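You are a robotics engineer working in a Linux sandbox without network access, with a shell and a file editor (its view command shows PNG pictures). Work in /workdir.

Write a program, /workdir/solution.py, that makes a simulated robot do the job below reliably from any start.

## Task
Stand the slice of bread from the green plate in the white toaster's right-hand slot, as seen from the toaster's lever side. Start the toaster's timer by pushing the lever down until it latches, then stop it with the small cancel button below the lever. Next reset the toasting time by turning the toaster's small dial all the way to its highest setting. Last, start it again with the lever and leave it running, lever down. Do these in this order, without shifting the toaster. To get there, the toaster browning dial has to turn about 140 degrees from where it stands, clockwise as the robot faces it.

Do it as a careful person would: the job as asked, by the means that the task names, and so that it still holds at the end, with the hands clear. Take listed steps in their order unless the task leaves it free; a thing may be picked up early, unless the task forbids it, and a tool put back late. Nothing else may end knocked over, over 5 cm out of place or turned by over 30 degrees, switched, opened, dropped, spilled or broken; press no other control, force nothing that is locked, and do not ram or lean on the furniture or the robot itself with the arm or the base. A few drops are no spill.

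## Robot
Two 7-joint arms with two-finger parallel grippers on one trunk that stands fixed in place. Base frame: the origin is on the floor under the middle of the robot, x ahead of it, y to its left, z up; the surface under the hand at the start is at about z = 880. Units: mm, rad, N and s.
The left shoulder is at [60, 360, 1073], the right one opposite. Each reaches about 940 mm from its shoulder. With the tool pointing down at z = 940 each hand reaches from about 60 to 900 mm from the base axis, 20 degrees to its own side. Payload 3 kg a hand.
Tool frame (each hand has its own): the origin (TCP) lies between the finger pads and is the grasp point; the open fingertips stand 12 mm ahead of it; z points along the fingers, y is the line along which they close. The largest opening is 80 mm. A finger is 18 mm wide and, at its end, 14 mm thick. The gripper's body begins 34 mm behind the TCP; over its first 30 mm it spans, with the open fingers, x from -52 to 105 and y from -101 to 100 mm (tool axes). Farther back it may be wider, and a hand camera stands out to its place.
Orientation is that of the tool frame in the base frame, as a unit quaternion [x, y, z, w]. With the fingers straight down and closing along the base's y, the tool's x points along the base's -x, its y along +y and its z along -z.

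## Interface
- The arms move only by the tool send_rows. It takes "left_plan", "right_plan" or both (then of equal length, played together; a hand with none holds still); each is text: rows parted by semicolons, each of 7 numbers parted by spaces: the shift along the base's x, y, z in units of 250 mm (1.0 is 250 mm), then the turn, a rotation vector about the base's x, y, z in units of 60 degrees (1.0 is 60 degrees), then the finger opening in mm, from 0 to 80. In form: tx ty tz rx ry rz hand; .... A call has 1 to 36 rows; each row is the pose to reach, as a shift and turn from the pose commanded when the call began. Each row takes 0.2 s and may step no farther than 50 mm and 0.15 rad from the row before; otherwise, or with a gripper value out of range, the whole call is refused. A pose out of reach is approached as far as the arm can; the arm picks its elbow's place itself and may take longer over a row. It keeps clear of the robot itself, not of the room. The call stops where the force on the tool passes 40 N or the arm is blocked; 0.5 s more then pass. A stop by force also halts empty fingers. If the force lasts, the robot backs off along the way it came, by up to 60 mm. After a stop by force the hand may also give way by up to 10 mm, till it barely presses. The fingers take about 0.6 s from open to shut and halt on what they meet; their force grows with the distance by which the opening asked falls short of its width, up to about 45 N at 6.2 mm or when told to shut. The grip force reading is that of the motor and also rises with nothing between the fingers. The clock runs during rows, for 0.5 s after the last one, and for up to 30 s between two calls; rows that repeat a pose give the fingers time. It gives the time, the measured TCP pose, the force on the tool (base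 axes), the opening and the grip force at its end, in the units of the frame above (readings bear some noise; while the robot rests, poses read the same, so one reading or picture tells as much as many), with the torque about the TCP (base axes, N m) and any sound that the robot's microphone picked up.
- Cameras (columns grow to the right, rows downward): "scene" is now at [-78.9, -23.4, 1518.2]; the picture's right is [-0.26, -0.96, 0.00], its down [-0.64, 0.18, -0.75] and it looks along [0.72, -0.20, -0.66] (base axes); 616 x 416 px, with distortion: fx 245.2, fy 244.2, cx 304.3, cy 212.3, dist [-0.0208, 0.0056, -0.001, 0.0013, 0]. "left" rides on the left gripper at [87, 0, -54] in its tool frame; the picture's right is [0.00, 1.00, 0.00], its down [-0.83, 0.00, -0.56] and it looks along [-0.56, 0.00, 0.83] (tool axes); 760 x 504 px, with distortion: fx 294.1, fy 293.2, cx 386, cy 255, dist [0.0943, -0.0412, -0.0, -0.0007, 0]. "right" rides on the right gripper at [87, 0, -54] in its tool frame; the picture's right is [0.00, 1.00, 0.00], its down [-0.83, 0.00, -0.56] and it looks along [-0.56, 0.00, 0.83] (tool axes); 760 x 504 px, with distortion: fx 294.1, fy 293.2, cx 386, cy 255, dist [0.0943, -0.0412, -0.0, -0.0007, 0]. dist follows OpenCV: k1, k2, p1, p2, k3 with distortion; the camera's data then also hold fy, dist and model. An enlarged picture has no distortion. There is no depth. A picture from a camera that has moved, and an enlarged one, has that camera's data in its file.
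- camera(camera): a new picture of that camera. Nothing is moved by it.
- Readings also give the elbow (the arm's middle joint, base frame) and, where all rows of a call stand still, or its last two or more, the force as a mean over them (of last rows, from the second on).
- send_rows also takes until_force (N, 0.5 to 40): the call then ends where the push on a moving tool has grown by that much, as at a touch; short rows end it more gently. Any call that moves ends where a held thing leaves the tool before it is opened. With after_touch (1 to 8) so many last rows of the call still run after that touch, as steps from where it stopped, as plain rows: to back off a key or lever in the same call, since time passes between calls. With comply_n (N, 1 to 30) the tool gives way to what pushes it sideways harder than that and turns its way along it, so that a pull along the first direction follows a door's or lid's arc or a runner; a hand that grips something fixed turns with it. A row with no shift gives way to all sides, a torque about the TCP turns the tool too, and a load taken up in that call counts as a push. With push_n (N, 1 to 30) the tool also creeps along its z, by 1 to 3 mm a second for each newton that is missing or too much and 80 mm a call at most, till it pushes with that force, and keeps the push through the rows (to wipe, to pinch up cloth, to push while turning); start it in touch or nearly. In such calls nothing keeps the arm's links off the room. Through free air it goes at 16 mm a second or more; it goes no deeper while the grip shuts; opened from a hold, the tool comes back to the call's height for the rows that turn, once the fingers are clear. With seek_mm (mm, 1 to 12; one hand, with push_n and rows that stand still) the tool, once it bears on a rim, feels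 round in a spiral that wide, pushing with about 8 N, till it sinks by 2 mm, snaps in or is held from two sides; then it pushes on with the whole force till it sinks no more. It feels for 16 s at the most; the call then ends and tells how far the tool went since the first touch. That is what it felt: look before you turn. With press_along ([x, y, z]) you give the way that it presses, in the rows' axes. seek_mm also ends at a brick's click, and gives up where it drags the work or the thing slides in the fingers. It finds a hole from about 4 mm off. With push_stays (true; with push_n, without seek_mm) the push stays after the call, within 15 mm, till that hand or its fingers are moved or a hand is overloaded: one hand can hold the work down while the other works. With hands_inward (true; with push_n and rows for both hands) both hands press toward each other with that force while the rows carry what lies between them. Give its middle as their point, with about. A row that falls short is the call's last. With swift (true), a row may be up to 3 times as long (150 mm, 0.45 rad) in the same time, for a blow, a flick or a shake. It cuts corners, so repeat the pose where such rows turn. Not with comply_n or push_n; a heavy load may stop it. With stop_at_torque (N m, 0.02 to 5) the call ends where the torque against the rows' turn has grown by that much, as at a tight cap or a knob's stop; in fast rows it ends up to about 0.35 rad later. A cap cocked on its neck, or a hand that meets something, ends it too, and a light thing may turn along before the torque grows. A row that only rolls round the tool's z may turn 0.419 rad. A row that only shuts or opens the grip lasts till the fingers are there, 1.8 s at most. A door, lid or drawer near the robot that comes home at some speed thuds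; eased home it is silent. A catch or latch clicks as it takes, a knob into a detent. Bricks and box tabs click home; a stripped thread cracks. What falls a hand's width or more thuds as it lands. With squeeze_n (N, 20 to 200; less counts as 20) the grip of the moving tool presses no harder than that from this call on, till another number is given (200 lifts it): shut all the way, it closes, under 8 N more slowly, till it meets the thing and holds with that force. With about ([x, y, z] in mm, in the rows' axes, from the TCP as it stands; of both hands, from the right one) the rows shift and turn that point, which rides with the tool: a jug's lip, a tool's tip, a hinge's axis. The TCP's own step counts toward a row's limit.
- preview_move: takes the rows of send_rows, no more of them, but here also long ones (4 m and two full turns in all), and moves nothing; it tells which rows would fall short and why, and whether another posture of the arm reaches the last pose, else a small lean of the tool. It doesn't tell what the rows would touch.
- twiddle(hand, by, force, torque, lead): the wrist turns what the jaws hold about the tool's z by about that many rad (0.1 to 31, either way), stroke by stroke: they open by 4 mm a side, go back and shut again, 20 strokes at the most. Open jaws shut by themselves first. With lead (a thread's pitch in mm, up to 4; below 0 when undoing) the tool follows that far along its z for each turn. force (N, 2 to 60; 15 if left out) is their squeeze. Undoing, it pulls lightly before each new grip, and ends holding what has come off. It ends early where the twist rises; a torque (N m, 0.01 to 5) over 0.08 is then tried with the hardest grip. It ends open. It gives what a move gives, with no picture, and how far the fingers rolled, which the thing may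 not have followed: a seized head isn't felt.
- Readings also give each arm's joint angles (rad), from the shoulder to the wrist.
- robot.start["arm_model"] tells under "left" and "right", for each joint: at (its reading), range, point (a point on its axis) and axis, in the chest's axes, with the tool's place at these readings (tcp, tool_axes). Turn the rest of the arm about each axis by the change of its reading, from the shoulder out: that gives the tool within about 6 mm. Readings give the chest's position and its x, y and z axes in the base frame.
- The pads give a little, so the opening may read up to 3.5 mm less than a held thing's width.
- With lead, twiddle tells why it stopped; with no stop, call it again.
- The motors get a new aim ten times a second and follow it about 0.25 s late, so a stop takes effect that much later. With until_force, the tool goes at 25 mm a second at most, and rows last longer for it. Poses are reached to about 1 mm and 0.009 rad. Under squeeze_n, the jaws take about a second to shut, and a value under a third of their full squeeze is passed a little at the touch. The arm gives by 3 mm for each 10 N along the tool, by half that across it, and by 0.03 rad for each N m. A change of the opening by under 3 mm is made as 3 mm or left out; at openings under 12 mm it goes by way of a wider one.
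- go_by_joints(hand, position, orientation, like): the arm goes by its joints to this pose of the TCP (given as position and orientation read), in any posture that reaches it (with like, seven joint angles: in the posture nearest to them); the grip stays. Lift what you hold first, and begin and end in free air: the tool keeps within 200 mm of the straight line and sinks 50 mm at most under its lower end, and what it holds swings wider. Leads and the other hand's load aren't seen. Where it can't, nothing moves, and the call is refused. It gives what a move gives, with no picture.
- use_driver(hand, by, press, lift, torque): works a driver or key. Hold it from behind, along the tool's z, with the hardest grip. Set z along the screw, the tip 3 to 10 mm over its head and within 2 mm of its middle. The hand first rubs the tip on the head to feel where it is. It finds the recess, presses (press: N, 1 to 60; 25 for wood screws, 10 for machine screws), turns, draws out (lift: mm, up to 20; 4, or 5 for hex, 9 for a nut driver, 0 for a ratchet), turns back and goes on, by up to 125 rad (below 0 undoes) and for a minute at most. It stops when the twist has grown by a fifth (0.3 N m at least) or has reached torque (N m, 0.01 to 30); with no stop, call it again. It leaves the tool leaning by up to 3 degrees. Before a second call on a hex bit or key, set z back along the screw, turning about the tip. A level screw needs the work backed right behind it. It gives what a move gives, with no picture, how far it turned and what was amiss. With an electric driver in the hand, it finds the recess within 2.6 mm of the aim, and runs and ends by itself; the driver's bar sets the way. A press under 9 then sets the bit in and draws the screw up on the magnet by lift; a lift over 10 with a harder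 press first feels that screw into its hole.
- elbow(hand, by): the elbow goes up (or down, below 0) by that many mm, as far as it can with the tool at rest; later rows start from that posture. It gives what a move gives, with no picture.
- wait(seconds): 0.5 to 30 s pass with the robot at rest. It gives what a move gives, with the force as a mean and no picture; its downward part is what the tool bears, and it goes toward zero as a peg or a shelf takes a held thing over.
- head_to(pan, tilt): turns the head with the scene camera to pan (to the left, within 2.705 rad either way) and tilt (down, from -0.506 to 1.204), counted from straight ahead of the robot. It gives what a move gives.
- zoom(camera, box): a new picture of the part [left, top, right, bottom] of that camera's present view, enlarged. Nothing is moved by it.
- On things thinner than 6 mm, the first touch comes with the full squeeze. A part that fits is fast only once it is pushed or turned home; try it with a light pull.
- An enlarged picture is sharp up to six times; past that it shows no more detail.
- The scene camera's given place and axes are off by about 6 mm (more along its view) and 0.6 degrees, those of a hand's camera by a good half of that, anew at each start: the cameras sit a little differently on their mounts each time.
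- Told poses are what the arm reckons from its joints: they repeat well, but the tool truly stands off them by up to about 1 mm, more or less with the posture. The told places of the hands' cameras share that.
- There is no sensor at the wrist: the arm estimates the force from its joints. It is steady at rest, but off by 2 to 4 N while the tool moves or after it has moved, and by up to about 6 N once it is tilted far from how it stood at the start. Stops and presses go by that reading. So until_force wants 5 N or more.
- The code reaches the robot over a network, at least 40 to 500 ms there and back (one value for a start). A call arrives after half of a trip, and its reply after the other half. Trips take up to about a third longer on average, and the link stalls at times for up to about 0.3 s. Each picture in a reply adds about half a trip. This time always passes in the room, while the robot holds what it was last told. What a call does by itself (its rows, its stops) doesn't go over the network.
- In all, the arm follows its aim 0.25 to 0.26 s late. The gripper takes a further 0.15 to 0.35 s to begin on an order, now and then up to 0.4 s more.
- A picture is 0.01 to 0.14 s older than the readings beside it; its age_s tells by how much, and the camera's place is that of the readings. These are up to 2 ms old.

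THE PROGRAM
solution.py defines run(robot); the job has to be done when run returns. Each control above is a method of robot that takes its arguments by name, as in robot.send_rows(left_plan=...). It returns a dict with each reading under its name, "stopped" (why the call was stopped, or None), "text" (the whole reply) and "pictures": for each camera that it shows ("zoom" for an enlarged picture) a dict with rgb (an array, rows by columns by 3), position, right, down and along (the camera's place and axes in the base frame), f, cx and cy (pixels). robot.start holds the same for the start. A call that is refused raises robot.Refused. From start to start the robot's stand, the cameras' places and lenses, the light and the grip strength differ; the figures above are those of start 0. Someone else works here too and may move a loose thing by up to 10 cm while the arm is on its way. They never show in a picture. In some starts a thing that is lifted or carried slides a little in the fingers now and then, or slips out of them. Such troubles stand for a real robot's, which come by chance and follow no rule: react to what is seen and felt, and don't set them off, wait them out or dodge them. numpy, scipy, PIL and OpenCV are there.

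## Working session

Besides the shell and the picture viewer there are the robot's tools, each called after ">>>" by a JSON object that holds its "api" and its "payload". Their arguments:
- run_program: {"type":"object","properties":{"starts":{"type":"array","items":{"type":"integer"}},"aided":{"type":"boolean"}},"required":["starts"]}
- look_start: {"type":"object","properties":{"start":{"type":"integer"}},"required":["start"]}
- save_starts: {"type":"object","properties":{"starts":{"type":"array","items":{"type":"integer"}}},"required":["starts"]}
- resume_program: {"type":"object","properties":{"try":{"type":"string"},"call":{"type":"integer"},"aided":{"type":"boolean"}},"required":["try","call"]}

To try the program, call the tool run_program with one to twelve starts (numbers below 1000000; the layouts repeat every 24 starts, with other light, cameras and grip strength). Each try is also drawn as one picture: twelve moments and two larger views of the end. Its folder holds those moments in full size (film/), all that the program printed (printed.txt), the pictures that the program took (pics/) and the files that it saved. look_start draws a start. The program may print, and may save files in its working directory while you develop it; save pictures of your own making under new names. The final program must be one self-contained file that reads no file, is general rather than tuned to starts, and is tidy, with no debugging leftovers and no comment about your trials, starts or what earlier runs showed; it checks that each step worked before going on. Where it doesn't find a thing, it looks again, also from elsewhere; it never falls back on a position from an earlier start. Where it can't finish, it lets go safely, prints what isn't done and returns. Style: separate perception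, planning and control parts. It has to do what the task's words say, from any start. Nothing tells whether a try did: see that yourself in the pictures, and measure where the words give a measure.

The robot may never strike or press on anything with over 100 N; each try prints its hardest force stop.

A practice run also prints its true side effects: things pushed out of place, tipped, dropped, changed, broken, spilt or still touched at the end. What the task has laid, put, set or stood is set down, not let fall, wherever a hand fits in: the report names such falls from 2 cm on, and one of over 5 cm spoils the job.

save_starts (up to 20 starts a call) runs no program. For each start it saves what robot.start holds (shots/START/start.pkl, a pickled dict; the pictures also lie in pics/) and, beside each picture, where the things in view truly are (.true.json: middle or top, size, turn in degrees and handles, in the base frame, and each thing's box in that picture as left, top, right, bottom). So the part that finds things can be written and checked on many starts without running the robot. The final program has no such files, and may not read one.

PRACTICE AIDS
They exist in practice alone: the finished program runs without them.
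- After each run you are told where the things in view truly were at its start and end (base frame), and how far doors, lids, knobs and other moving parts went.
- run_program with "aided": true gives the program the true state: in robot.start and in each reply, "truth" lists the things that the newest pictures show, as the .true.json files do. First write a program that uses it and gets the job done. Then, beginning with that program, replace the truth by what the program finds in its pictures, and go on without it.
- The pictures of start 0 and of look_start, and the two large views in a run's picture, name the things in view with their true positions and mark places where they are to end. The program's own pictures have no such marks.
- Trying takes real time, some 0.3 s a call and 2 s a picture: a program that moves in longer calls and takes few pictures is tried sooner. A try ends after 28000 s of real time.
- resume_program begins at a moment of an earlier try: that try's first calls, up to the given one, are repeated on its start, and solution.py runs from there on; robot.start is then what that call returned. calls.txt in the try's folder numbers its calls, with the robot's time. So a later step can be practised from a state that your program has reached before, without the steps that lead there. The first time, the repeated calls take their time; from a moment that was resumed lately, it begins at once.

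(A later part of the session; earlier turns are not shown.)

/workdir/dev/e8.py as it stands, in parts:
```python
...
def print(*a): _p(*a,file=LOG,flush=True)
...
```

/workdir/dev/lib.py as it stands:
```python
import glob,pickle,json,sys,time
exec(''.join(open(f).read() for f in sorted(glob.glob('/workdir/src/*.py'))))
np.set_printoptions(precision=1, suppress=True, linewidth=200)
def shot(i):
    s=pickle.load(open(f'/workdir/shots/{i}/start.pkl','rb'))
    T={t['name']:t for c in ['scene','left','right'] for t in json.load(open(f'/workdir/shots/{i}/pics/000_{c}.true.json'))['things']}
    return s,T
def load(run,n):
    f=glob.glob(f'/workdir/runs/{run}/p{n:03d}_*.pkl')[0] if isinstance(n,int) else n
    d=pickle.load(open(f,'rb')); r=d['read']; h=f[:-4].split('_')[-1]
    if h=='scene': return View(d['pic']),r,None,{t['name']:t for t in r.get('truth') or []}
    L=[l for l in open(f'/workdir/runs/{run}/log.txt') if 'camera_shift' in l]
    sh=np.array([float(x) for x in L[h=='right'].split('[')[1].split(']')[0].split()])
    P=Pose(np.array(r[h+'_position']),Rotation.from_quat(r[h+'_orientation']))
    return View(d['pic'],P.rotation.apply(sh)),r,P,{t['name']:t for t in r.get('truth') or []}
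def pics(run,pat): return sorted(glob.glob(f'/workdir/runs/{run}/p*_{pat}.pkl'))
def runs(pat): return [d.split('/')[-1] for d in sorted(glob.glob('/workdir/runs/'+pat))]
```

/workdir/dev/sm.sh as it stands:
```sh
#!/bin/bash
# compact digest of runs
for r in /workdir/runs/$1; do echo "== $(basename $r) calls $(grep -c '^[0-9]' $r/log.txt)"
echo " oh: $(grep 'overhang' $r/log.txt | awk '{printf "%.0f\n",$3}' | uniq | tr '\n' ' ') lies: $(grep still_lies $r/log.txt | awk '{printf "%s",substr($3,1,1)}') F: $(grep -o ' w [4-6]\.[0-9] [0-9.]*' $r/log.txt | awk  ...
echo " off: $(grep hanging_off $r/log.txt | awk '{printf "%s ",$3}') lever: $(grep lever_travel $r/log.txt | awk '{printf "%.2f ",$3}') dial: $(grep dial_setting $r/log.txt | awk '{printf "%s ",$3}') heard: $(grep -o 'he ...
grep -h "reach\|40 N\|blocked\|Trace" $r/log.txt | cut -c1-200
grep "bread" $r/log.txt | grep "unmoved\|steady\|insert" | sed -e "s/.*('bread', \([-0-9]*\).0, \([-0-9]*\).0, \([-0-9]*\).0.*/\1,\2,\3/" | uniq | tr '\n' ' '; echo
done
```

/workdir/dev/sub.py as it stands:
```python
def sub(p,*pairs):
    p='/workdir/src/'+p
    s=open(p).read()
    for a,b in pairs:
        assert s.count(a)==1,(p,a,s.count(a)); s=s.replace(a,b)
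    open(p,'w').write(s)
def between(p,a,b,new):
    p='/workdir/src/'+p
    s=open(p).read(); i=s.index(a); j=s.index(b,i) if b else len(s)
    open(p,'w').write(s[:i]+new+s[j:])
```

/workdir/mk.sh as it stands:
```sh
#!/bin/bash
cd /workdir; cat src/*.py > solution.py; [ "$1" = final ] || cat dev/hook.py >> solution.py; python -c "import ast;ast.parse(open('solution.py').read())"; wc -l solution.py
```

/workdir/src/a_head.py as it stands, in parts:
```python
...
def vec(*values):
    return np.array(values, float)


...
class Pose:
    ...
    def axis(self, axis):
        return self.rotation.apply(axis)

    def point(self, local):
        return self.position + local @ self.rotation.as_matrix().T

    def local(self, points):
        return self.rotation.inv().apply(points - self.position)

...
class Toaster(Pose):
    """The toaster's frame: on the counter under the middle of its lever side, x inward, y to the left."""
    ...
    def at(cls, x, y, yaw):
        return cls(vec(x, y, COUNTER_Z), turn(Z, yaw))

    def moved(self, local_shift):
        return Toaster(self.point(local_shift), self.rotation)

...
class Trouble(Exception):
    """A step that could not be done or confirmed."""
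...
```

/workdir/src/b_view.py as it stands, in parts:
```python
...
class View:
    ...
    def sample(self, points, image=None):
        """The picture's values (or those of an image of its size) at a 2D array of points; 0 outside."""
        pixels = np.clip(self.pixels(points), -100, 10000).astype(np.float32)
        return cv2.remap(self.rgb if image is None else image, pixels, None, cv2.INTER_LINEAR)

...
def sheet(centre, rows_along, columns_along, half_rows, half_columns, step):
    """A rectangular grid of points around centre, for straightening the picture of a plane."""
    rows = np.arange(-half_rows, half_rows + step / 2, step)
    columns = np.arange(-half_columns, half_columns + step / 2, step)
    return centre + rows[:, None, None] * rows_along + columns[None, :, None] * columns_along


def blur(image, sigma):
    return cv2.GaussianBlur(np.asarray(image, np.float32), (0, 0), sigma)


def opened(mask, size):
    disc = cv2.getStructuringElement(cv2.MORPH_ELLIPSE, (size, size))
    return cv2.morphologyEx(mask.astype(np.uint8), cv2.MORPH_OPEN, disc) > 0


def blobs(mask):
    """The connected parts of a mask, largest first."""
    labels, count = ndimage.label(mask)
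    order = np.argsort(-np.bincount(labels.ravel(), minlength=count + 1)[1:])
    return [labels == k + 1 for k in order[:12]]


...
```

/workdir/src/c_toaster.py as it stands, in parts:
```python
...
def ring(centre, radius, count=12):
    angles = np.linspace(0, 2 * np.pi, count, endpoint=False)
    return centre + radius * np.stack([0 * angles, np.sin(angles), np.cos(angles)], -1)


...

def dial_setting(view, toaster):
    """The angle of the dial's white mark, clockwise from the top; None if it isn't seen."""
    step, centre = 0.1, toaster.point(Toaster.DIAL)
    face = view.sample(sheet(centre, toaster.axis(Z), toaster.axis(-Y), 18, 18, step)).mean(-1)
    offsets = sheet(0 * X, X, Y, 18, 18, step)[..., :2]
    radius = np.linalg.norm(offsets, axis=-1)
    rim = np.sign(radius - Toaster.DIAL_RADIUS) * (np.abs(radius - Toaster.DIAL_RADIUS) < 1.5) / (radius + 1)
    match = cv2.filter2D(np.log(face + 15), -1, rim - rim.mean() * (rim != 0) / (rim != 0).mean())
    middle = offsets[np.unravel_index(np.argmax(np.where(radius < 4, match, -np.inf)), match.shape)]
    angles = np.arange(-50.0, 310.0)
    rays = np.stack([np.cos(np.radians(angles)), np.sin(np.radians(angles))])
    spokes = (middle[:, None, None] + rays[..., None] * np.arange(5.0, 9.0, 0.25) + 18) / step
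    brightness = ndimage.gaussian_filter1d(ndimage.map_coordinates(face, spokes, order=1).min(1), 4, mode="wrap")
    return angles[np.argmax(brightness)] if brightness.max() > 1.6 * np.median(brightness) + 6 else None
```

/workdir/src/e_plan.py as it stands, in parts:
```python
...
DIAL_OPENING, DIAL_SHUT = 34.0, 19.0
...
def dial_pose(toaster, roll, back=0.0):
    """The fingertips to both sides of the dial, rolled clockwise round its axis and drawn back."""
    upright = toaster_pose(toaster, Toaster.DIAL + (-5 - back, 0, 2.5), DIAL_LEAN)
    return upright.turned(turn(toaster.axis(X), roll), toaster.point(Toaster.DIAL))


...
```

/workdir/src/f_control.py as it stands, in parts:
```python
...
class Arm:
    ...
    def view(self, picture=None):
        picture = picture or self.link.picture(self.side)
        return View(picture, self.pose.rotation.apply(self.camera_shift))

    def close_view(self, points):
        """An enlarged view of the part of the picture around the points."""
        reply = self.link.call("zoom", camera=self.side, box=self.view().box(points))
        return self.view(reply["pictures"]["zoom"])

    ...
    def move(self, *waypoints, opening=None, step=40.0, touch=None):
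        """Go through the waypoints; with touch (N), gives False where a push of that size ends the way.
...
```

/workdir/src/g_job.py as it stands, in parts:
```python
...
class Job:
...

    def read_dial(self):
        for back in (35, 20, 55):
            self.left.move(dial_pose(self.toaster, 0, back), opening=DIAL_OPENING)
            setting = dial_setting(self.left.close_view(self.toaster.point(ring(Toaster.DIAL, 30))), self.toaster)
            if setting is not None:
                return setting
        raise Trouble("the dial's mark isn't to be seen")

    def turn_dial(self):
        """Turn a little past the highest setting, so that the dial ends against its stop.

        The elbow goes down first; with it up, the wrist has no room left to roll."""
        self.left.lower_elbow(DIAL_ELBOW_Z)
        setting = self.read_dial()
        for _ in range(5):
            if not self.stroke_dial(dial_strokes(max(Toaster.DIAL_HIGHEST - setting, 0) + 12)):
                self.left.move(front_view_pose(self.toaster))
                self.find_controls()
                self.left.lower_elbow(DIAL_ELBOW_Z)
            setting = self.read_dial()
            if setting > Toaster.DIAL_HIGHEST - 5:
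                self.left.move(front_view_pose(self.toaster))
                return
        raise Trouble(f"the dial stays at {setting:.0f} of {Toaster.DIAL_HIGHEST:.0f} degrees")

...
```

View /workdir/v/a.png

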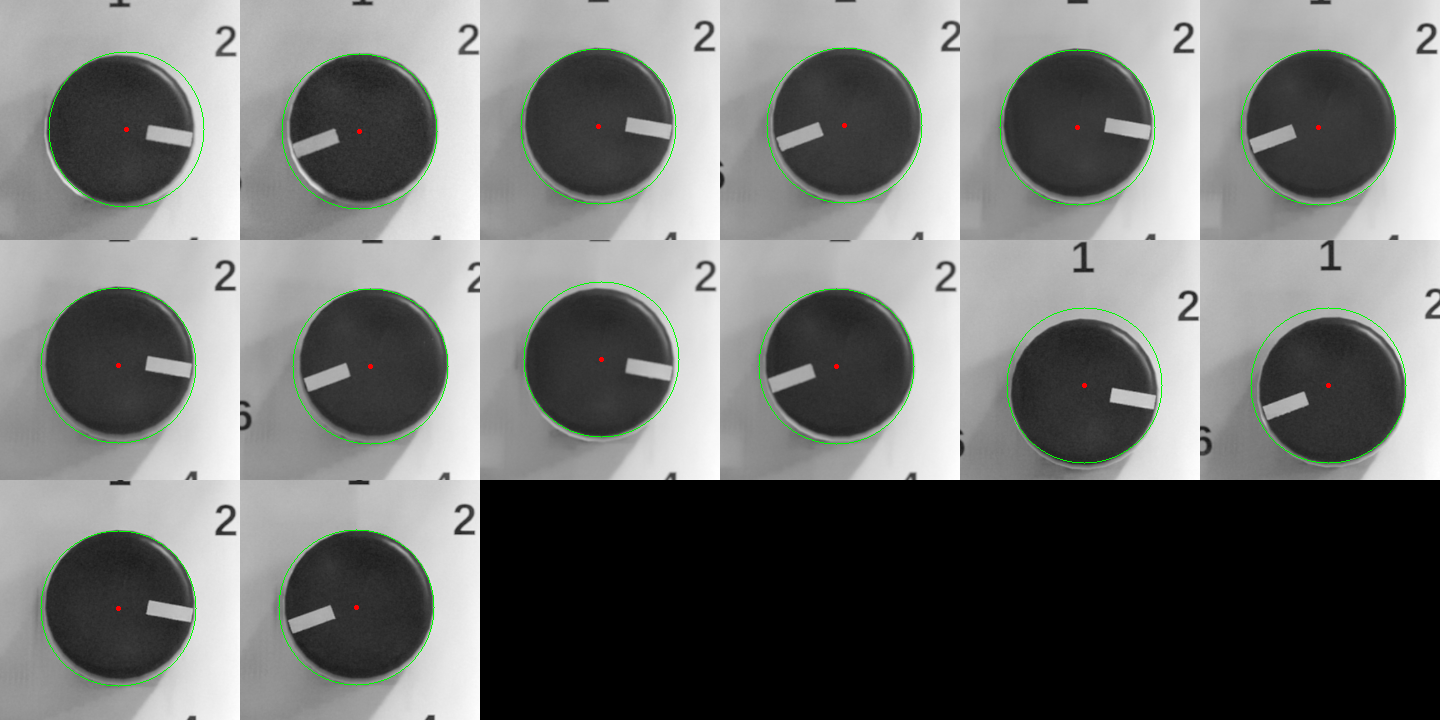

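```bash
cd /workdir/dev; python - <<'E'
from sub import *
between('c_toaster.py','def dial_setting',None,'''def find_dial(view, toaster):
    """The middle of the dial's face and the angle of its white mark, clockwise from the top; or None."""
    step = 0.1
    grid = sheet(toaster.point(Toaster.DIAL), toaster.axis(Z), toaster.axis(-Y), 20, 20, step)
    face = blur(view.sample(grid).mean(-1), 1.5)
    black, white = np.percentile(face, (10, 55))
    dark = face < black + 0.3 * (white - black)
    discs = blobs(opened(dark, 21))
    if not discs:
        return None
    (column, row), radius = cv2.minEnclosingCircle(np.argwhere(discs[0])[:, ::-1].astype(np.float32))
    upward, rightward = np.indices(face.shape) - vec(row, column)[:, None, None]
    marks = blobs(opened(~dark & (np.hypot(upward, rightward) < 0.85 * radius), 9))
    if not marks or abs(radius * step - Toaster.DIAL_RADIUS) > 2:
        return None
    angle = np.degrees(np.arctan2(rightward[marks[0]].mean(), upward[marks[0]].mean()))
    return grid[round(row), round(column)], (angle + 50) % 360 - 50


''')
between('g_job.py','    def read_dial','    def turn_dial','''    def read_dial(self):
        """The dial's setting; the same close look centres the fingers on the dial."""
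        for back in (35, 20, 55):
            self.left.move(dial_pose(self.toaster, 0, back), opening=DIAL_OPENING)
            seen = find_dial(self.left.close_view(self.toaster.point(ring(Toaster.DIAL, 30))), self.toaster)
            if seen:
                middle, setting = seen
                self.toaster = self.toaster.moved((self.toaster.local(middle) - Toaster.DIAL) * Y)
                return setting
        raise Trouble("the dial's mark isn't to be seen")

''')
s=open('hook.py').read().replace('dial_setting','find_dial'); open('hook.py','w').write(s)
s=open('sm.sh').read().replace('''grep dial_setting $r/log.txt | awk '{printf "%s ",$3}\'''','''grep find_dial $r/log.txt | sed -e 's/.*array(//' -e 's/np.float64//' | cut -c1-32 | tr '\\n' ' \''''); open('sm.sh','w').write(s)
E
cat > t20.py <<'E'
from lib import *
for run in runs('01[458]_*'):
    for f in pics(run,'read_dial_left'):
        v,r,P,T=load(run,f)
        if v.lens.any(): continue
        d=T['toaster browning dial']; t=Toaster.at(667.5,60 if d['centre'][1]<50 else 110,0); t0=time.time()
        m,a=find_dial(v,t)
        print(run,m,round(a,1),'true',d['centre'],d.get('now'),round(time.time()-t0,2))
E
python t20.py
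```

```text
014_start14 [656.   30.  916.1] 94.1 true [662.0, 30.0, 918.0] 100.0 0.19
014_start15 [656.   80.5 916.5] 84.6 true [662.0, 80.0, 918.0] 100.0 0.53
014_start15 [656.   81.2 917. ] 262.8 true [662.0, 80.0, 918.0] 250.0 0.43
014_start16 [656.   29.9 917.3] 93.4 true [662.0, 30.0, 918.0] 100.0 0.18
015_start14 [656.   30.1 916.4] 95.9 true [662.0, 30.0, 918.0] 100.0 0.16
015_start14 [656.   29.7 916.7] 253.0 true [662.0, 30.0, 918.0] 249.9 0.15
015_start16 [656.   30.3 917.6] 95.4 true [662.0, 30.0, 918.0] 100.0 0.14
015_start16 [656.   29.  917.6] 253.7 true [662.0, 29.0, 918.0] 250.0 0.13
015_start17 [656.   30.5 917.4] 95.0 true [662.0, 30.0, 918.0] 100.0 0.13
015_start17 [656.   30.  917.3] 253.9 true [662.0, 30.0, 918.0] 250.0 0.12
018_start16 [656.   30.2 917.7] 95.1 true [662.0, 30.0, 918.0] 100.0 0.16
018_start16 [656.   28.2 917.4] 253.3 true [662.0, 28.0, 918.0] 249.9 0.12
018_start19 [656.   30.2 917.5] 96.6 true [662.0, 30.0, 918.0] 100.0 0.13
018_start19 [656.   30.2 917.5] 252.9 true [662.0, 30.0, 918.0] 250.0 0.11
018_start20 [656.   29.5 913.1] 96.3 true [662.0, 30.0, 918.0] 100.0 0.13
018_start20 [656.   28.3 913.4] 251.9 true [662.0, 29.0, 918.0] 250.0 0.11
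018_start21 [656.   30.1 917.1] 95.7 true [662.0, 30.0, 918.0] 100.0 0.14
018_start21 [656.   30.4 917.2] 253.6 true [661.0, 30.0, 918.0] 250.0 0.13
```

```bash
cd /workdir/dev; cat > t21.py <<'E'
from lib import *
ims=[]
for run in runs('01[458]_*'):
    for f in pics(run,'read_dial_left'):
        v,r,P,T=load(run,f)
        if v.lens.any(): continue
        d=T['toaster browning dial']; toaster=Toaster.at(667.5,60 if d['centre'][1]<50 else 110,0); step=.1
        grid = sheet(toaster.point(Toaster.DIAL), toaster.axis(Z), toaster.axis(-Y), 20, 20, step)
        face = blur(v.sample(grid).mean(-1), 1.5)
        black, white = np.percentile(face, (10, 55))
        dark = face < black + 0.3 * (white - black)
        discs = blobs(opened(dark, 21))
        (column, row), radius = cv2.minEnclosingCircle(np.argwhere(discs[0])[:, ::-1].astype(np.float32))
        upward, rightward = np.indices(face.shape) - vec(row, column)[:, None, None]
        marks = blobs(opened(~dark & (np.hypot(upward, rightward) < 0.8 * radius), 9))
        z=(upward+1j*rightward)[marks[0]]; ax=np.sqrt(np.sum((z-z.mean())**2)); ax*=np.sign((ax/z.mean()).real)
        print(run,round(np.degrees(np.angle(ax))%360,1),round(np.degrees(np.angle(z.mean()))%360,1),round(radius),round(black),round(white))
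        im=cv2.cvtColor(np.clip((face/face.max())**.6*255,0,255).astype(np.uint8),cv2.COLOR_GRAY2BGR); im[discs[0],0]=140; im[marks[0],1]=0
        cv2.circle(im,(round(column),round(row)),round(radius),(0,255,0),1); ims.append(cv2.resize(im[::-1],(280,280)))
cv2.imwrite('../v/a.png',np.hstack(ims[:3]+ims[-4:-2]))
E
python t21.py
```

```text
014_start14 100.1 93.9 113 16 133
014_start15 102.6 84.0 126 5 122
014_start15 250.6 262.8 123 5 122
014_start16 99.7 93.2 113 16 128
015_start14 100.1 95.8 112 15 122
015_start14 249.3 253.1 112 14 110
015_start16 100.2 95.2 111 16 117
015_start16 249.6 253.9 111 19 122
015_start17 101.1 94.9 112 15 114
015_start17 249.8 254.1 112 16 115
018_start16 99.9 94.9 112 14 115
018_start16 249.1 253.5 111 16 115
018_start19 101.3 96.5 111 15 124
018_start19 249.4 253.1 111 13 109
018_start20 100.0 96.1 110 14 125
018_start20 249.7 251.9 110 14 125
018_start21 100.5 95.5 113 11 116
018_start21 250.1 253.8 112 11 115
```

View /workdir/v/a.png

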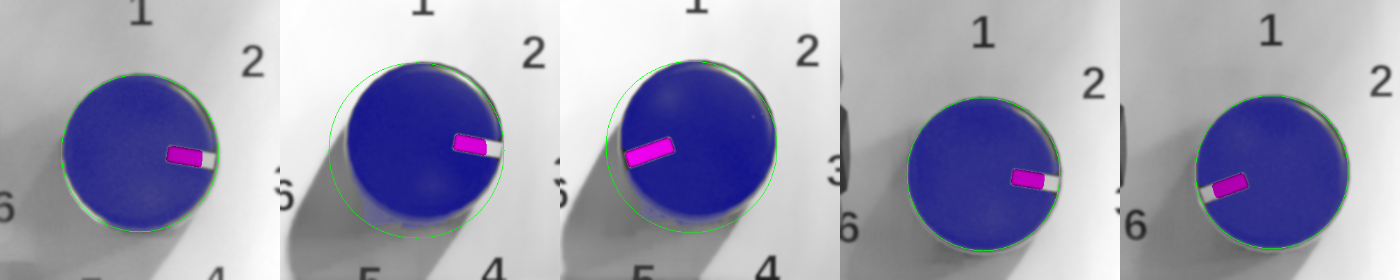

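```bash
cd /workdir/dev; python - <<'E'
from sub import *
between('c_toaster.py','def find_dial',None,'''def find_dial(view, toaster):
    """The middle of the dial's face and the angle of its white mark, clockwise from the top; or None."""
    step = 0.1
    grid = sheet(toaster.point(Toaster.DIAL), toaster.axis(Z), toaster.axis(-Y), 20, 20, step)
    face = blur(view.sample(grid).mean(-1), 1.5)
    black, white = np.percentile(face, (10, 55))
    lightness = (face - black) / (white - black + 1)
    circles = [cv2.minEnclosingCircle(np.argwhere(disc).astype(np.float32))
               for level in (0.08, 0.12, 0.18, 0.3) for disc in blobs(opened(lightness < level, 21))[:1]]
    circles = [circle for circle in circles if abs(circle[1] * step - Toaster.DIAL_RADIUS) < 1.5]
    if not circles:
        return None
    (row, column), radius = circles[0]
    rows, columns = np.indices(face.shape)
    offsets = rows - row + 1j * (columns - column)
    marks = blobs(opened((lightness > 0.3) & (np.abs(offsets) < 0.85 * radius), 9))
    if not marks:
        return None
    mark = offsets[marks[0]]
    outward = np.sqrt(np.sum((mark - mark.mean()) ** 2))
    outward *= np.sign((outward / mark.mean()).real)
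    return grid[round(row), round(column)], (np.degrees(np.angle(outward)) + 50) % 360 - 50


''')
E
python t20.py
```

```text
014_start14 [656.   30.2 916.2] 99.6 true [662.0, 30.0, 918.0] 100.0 0.43
014_start15 [656.   79.5 917.8] 101.1 true [662.0, 80.0, 918.0] 100.0 0.8
014_start15 [656.   80.4 918.1] 250.6 true [662.0, 80.0, 918.0] 250.0 0.72
014_start16 [656.   30.1 917.5] 99.8 true [662.0, 30.0, 918.0] 100.0 0.42
015_start14 [656.   30.4 916.5] 100.0 true [662.0, 30.0, 918.0] 100.0 0.42
015_start14 [656.   29.8 916.7] 249.5 true [662.0, 30.0, 918.0] 249.9 0.39
015_start16 [656.   30.4 917.5] 100.1 true [662.0, 30.0, 918.0] 100.0 0.39
015_start16 [656.   29.2 917.6] 249.7 true [662.0, 29.0, 918.0] 250.0 0.35
015_start17 [656.   30.5 917.4] 100.5 true [662.0, 30.0, 918.0] 100.0 0.37
015_start17 [656.   30.1 917.3] 249.9 true [662.0, 30.0, 918.0] 250.0 0.37
018_start16 [656.   30.2 917.8] 100.0 true [662.0, 30.0, 918.0] 100.0 0.42
018_start16 [656.   28.1 917.5] 249.2 true [662.0, 28.0, 918.0] 249.9 0.35
018_start19 [656.   30.4 917.5] 101.1 true [662.0, 30.0, 918.0] 100.0 0.35
018_start19 [656.   30.3 917.5] 249.6 true [662.0, 30.0, 918.0] 250.0 0.33
018_start20 [656.   29.5 913.1] 99.8 true [662.0, 30.0, 918.0] 100.0 0.34
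018_start20 [656.   28.3 913.4] 249.5 true [662.0, 29.0, 918.0] 250.0 0.32
018_start21 [656.   30.  917.2] 100.5 true [662.0, 30.0, 918.0] 100.0 0.4
018_start21 [656.   30.4 917.2] 250.1 true [661.0, 30.0, 918.0] 250.0 0.38
```

```bash
cd /workdir/dev; python - <<'E'
from sub import *
sub('g_job.py',('setting, 0) + 12)','setting, 0) + 8)'),('Toaster.DIAL_HIGHEST - 5','Toaster.DIAL_HIGHEST - 4'))
E
cd ..; ./mk.sh
```

```text
1224 solution.py
```

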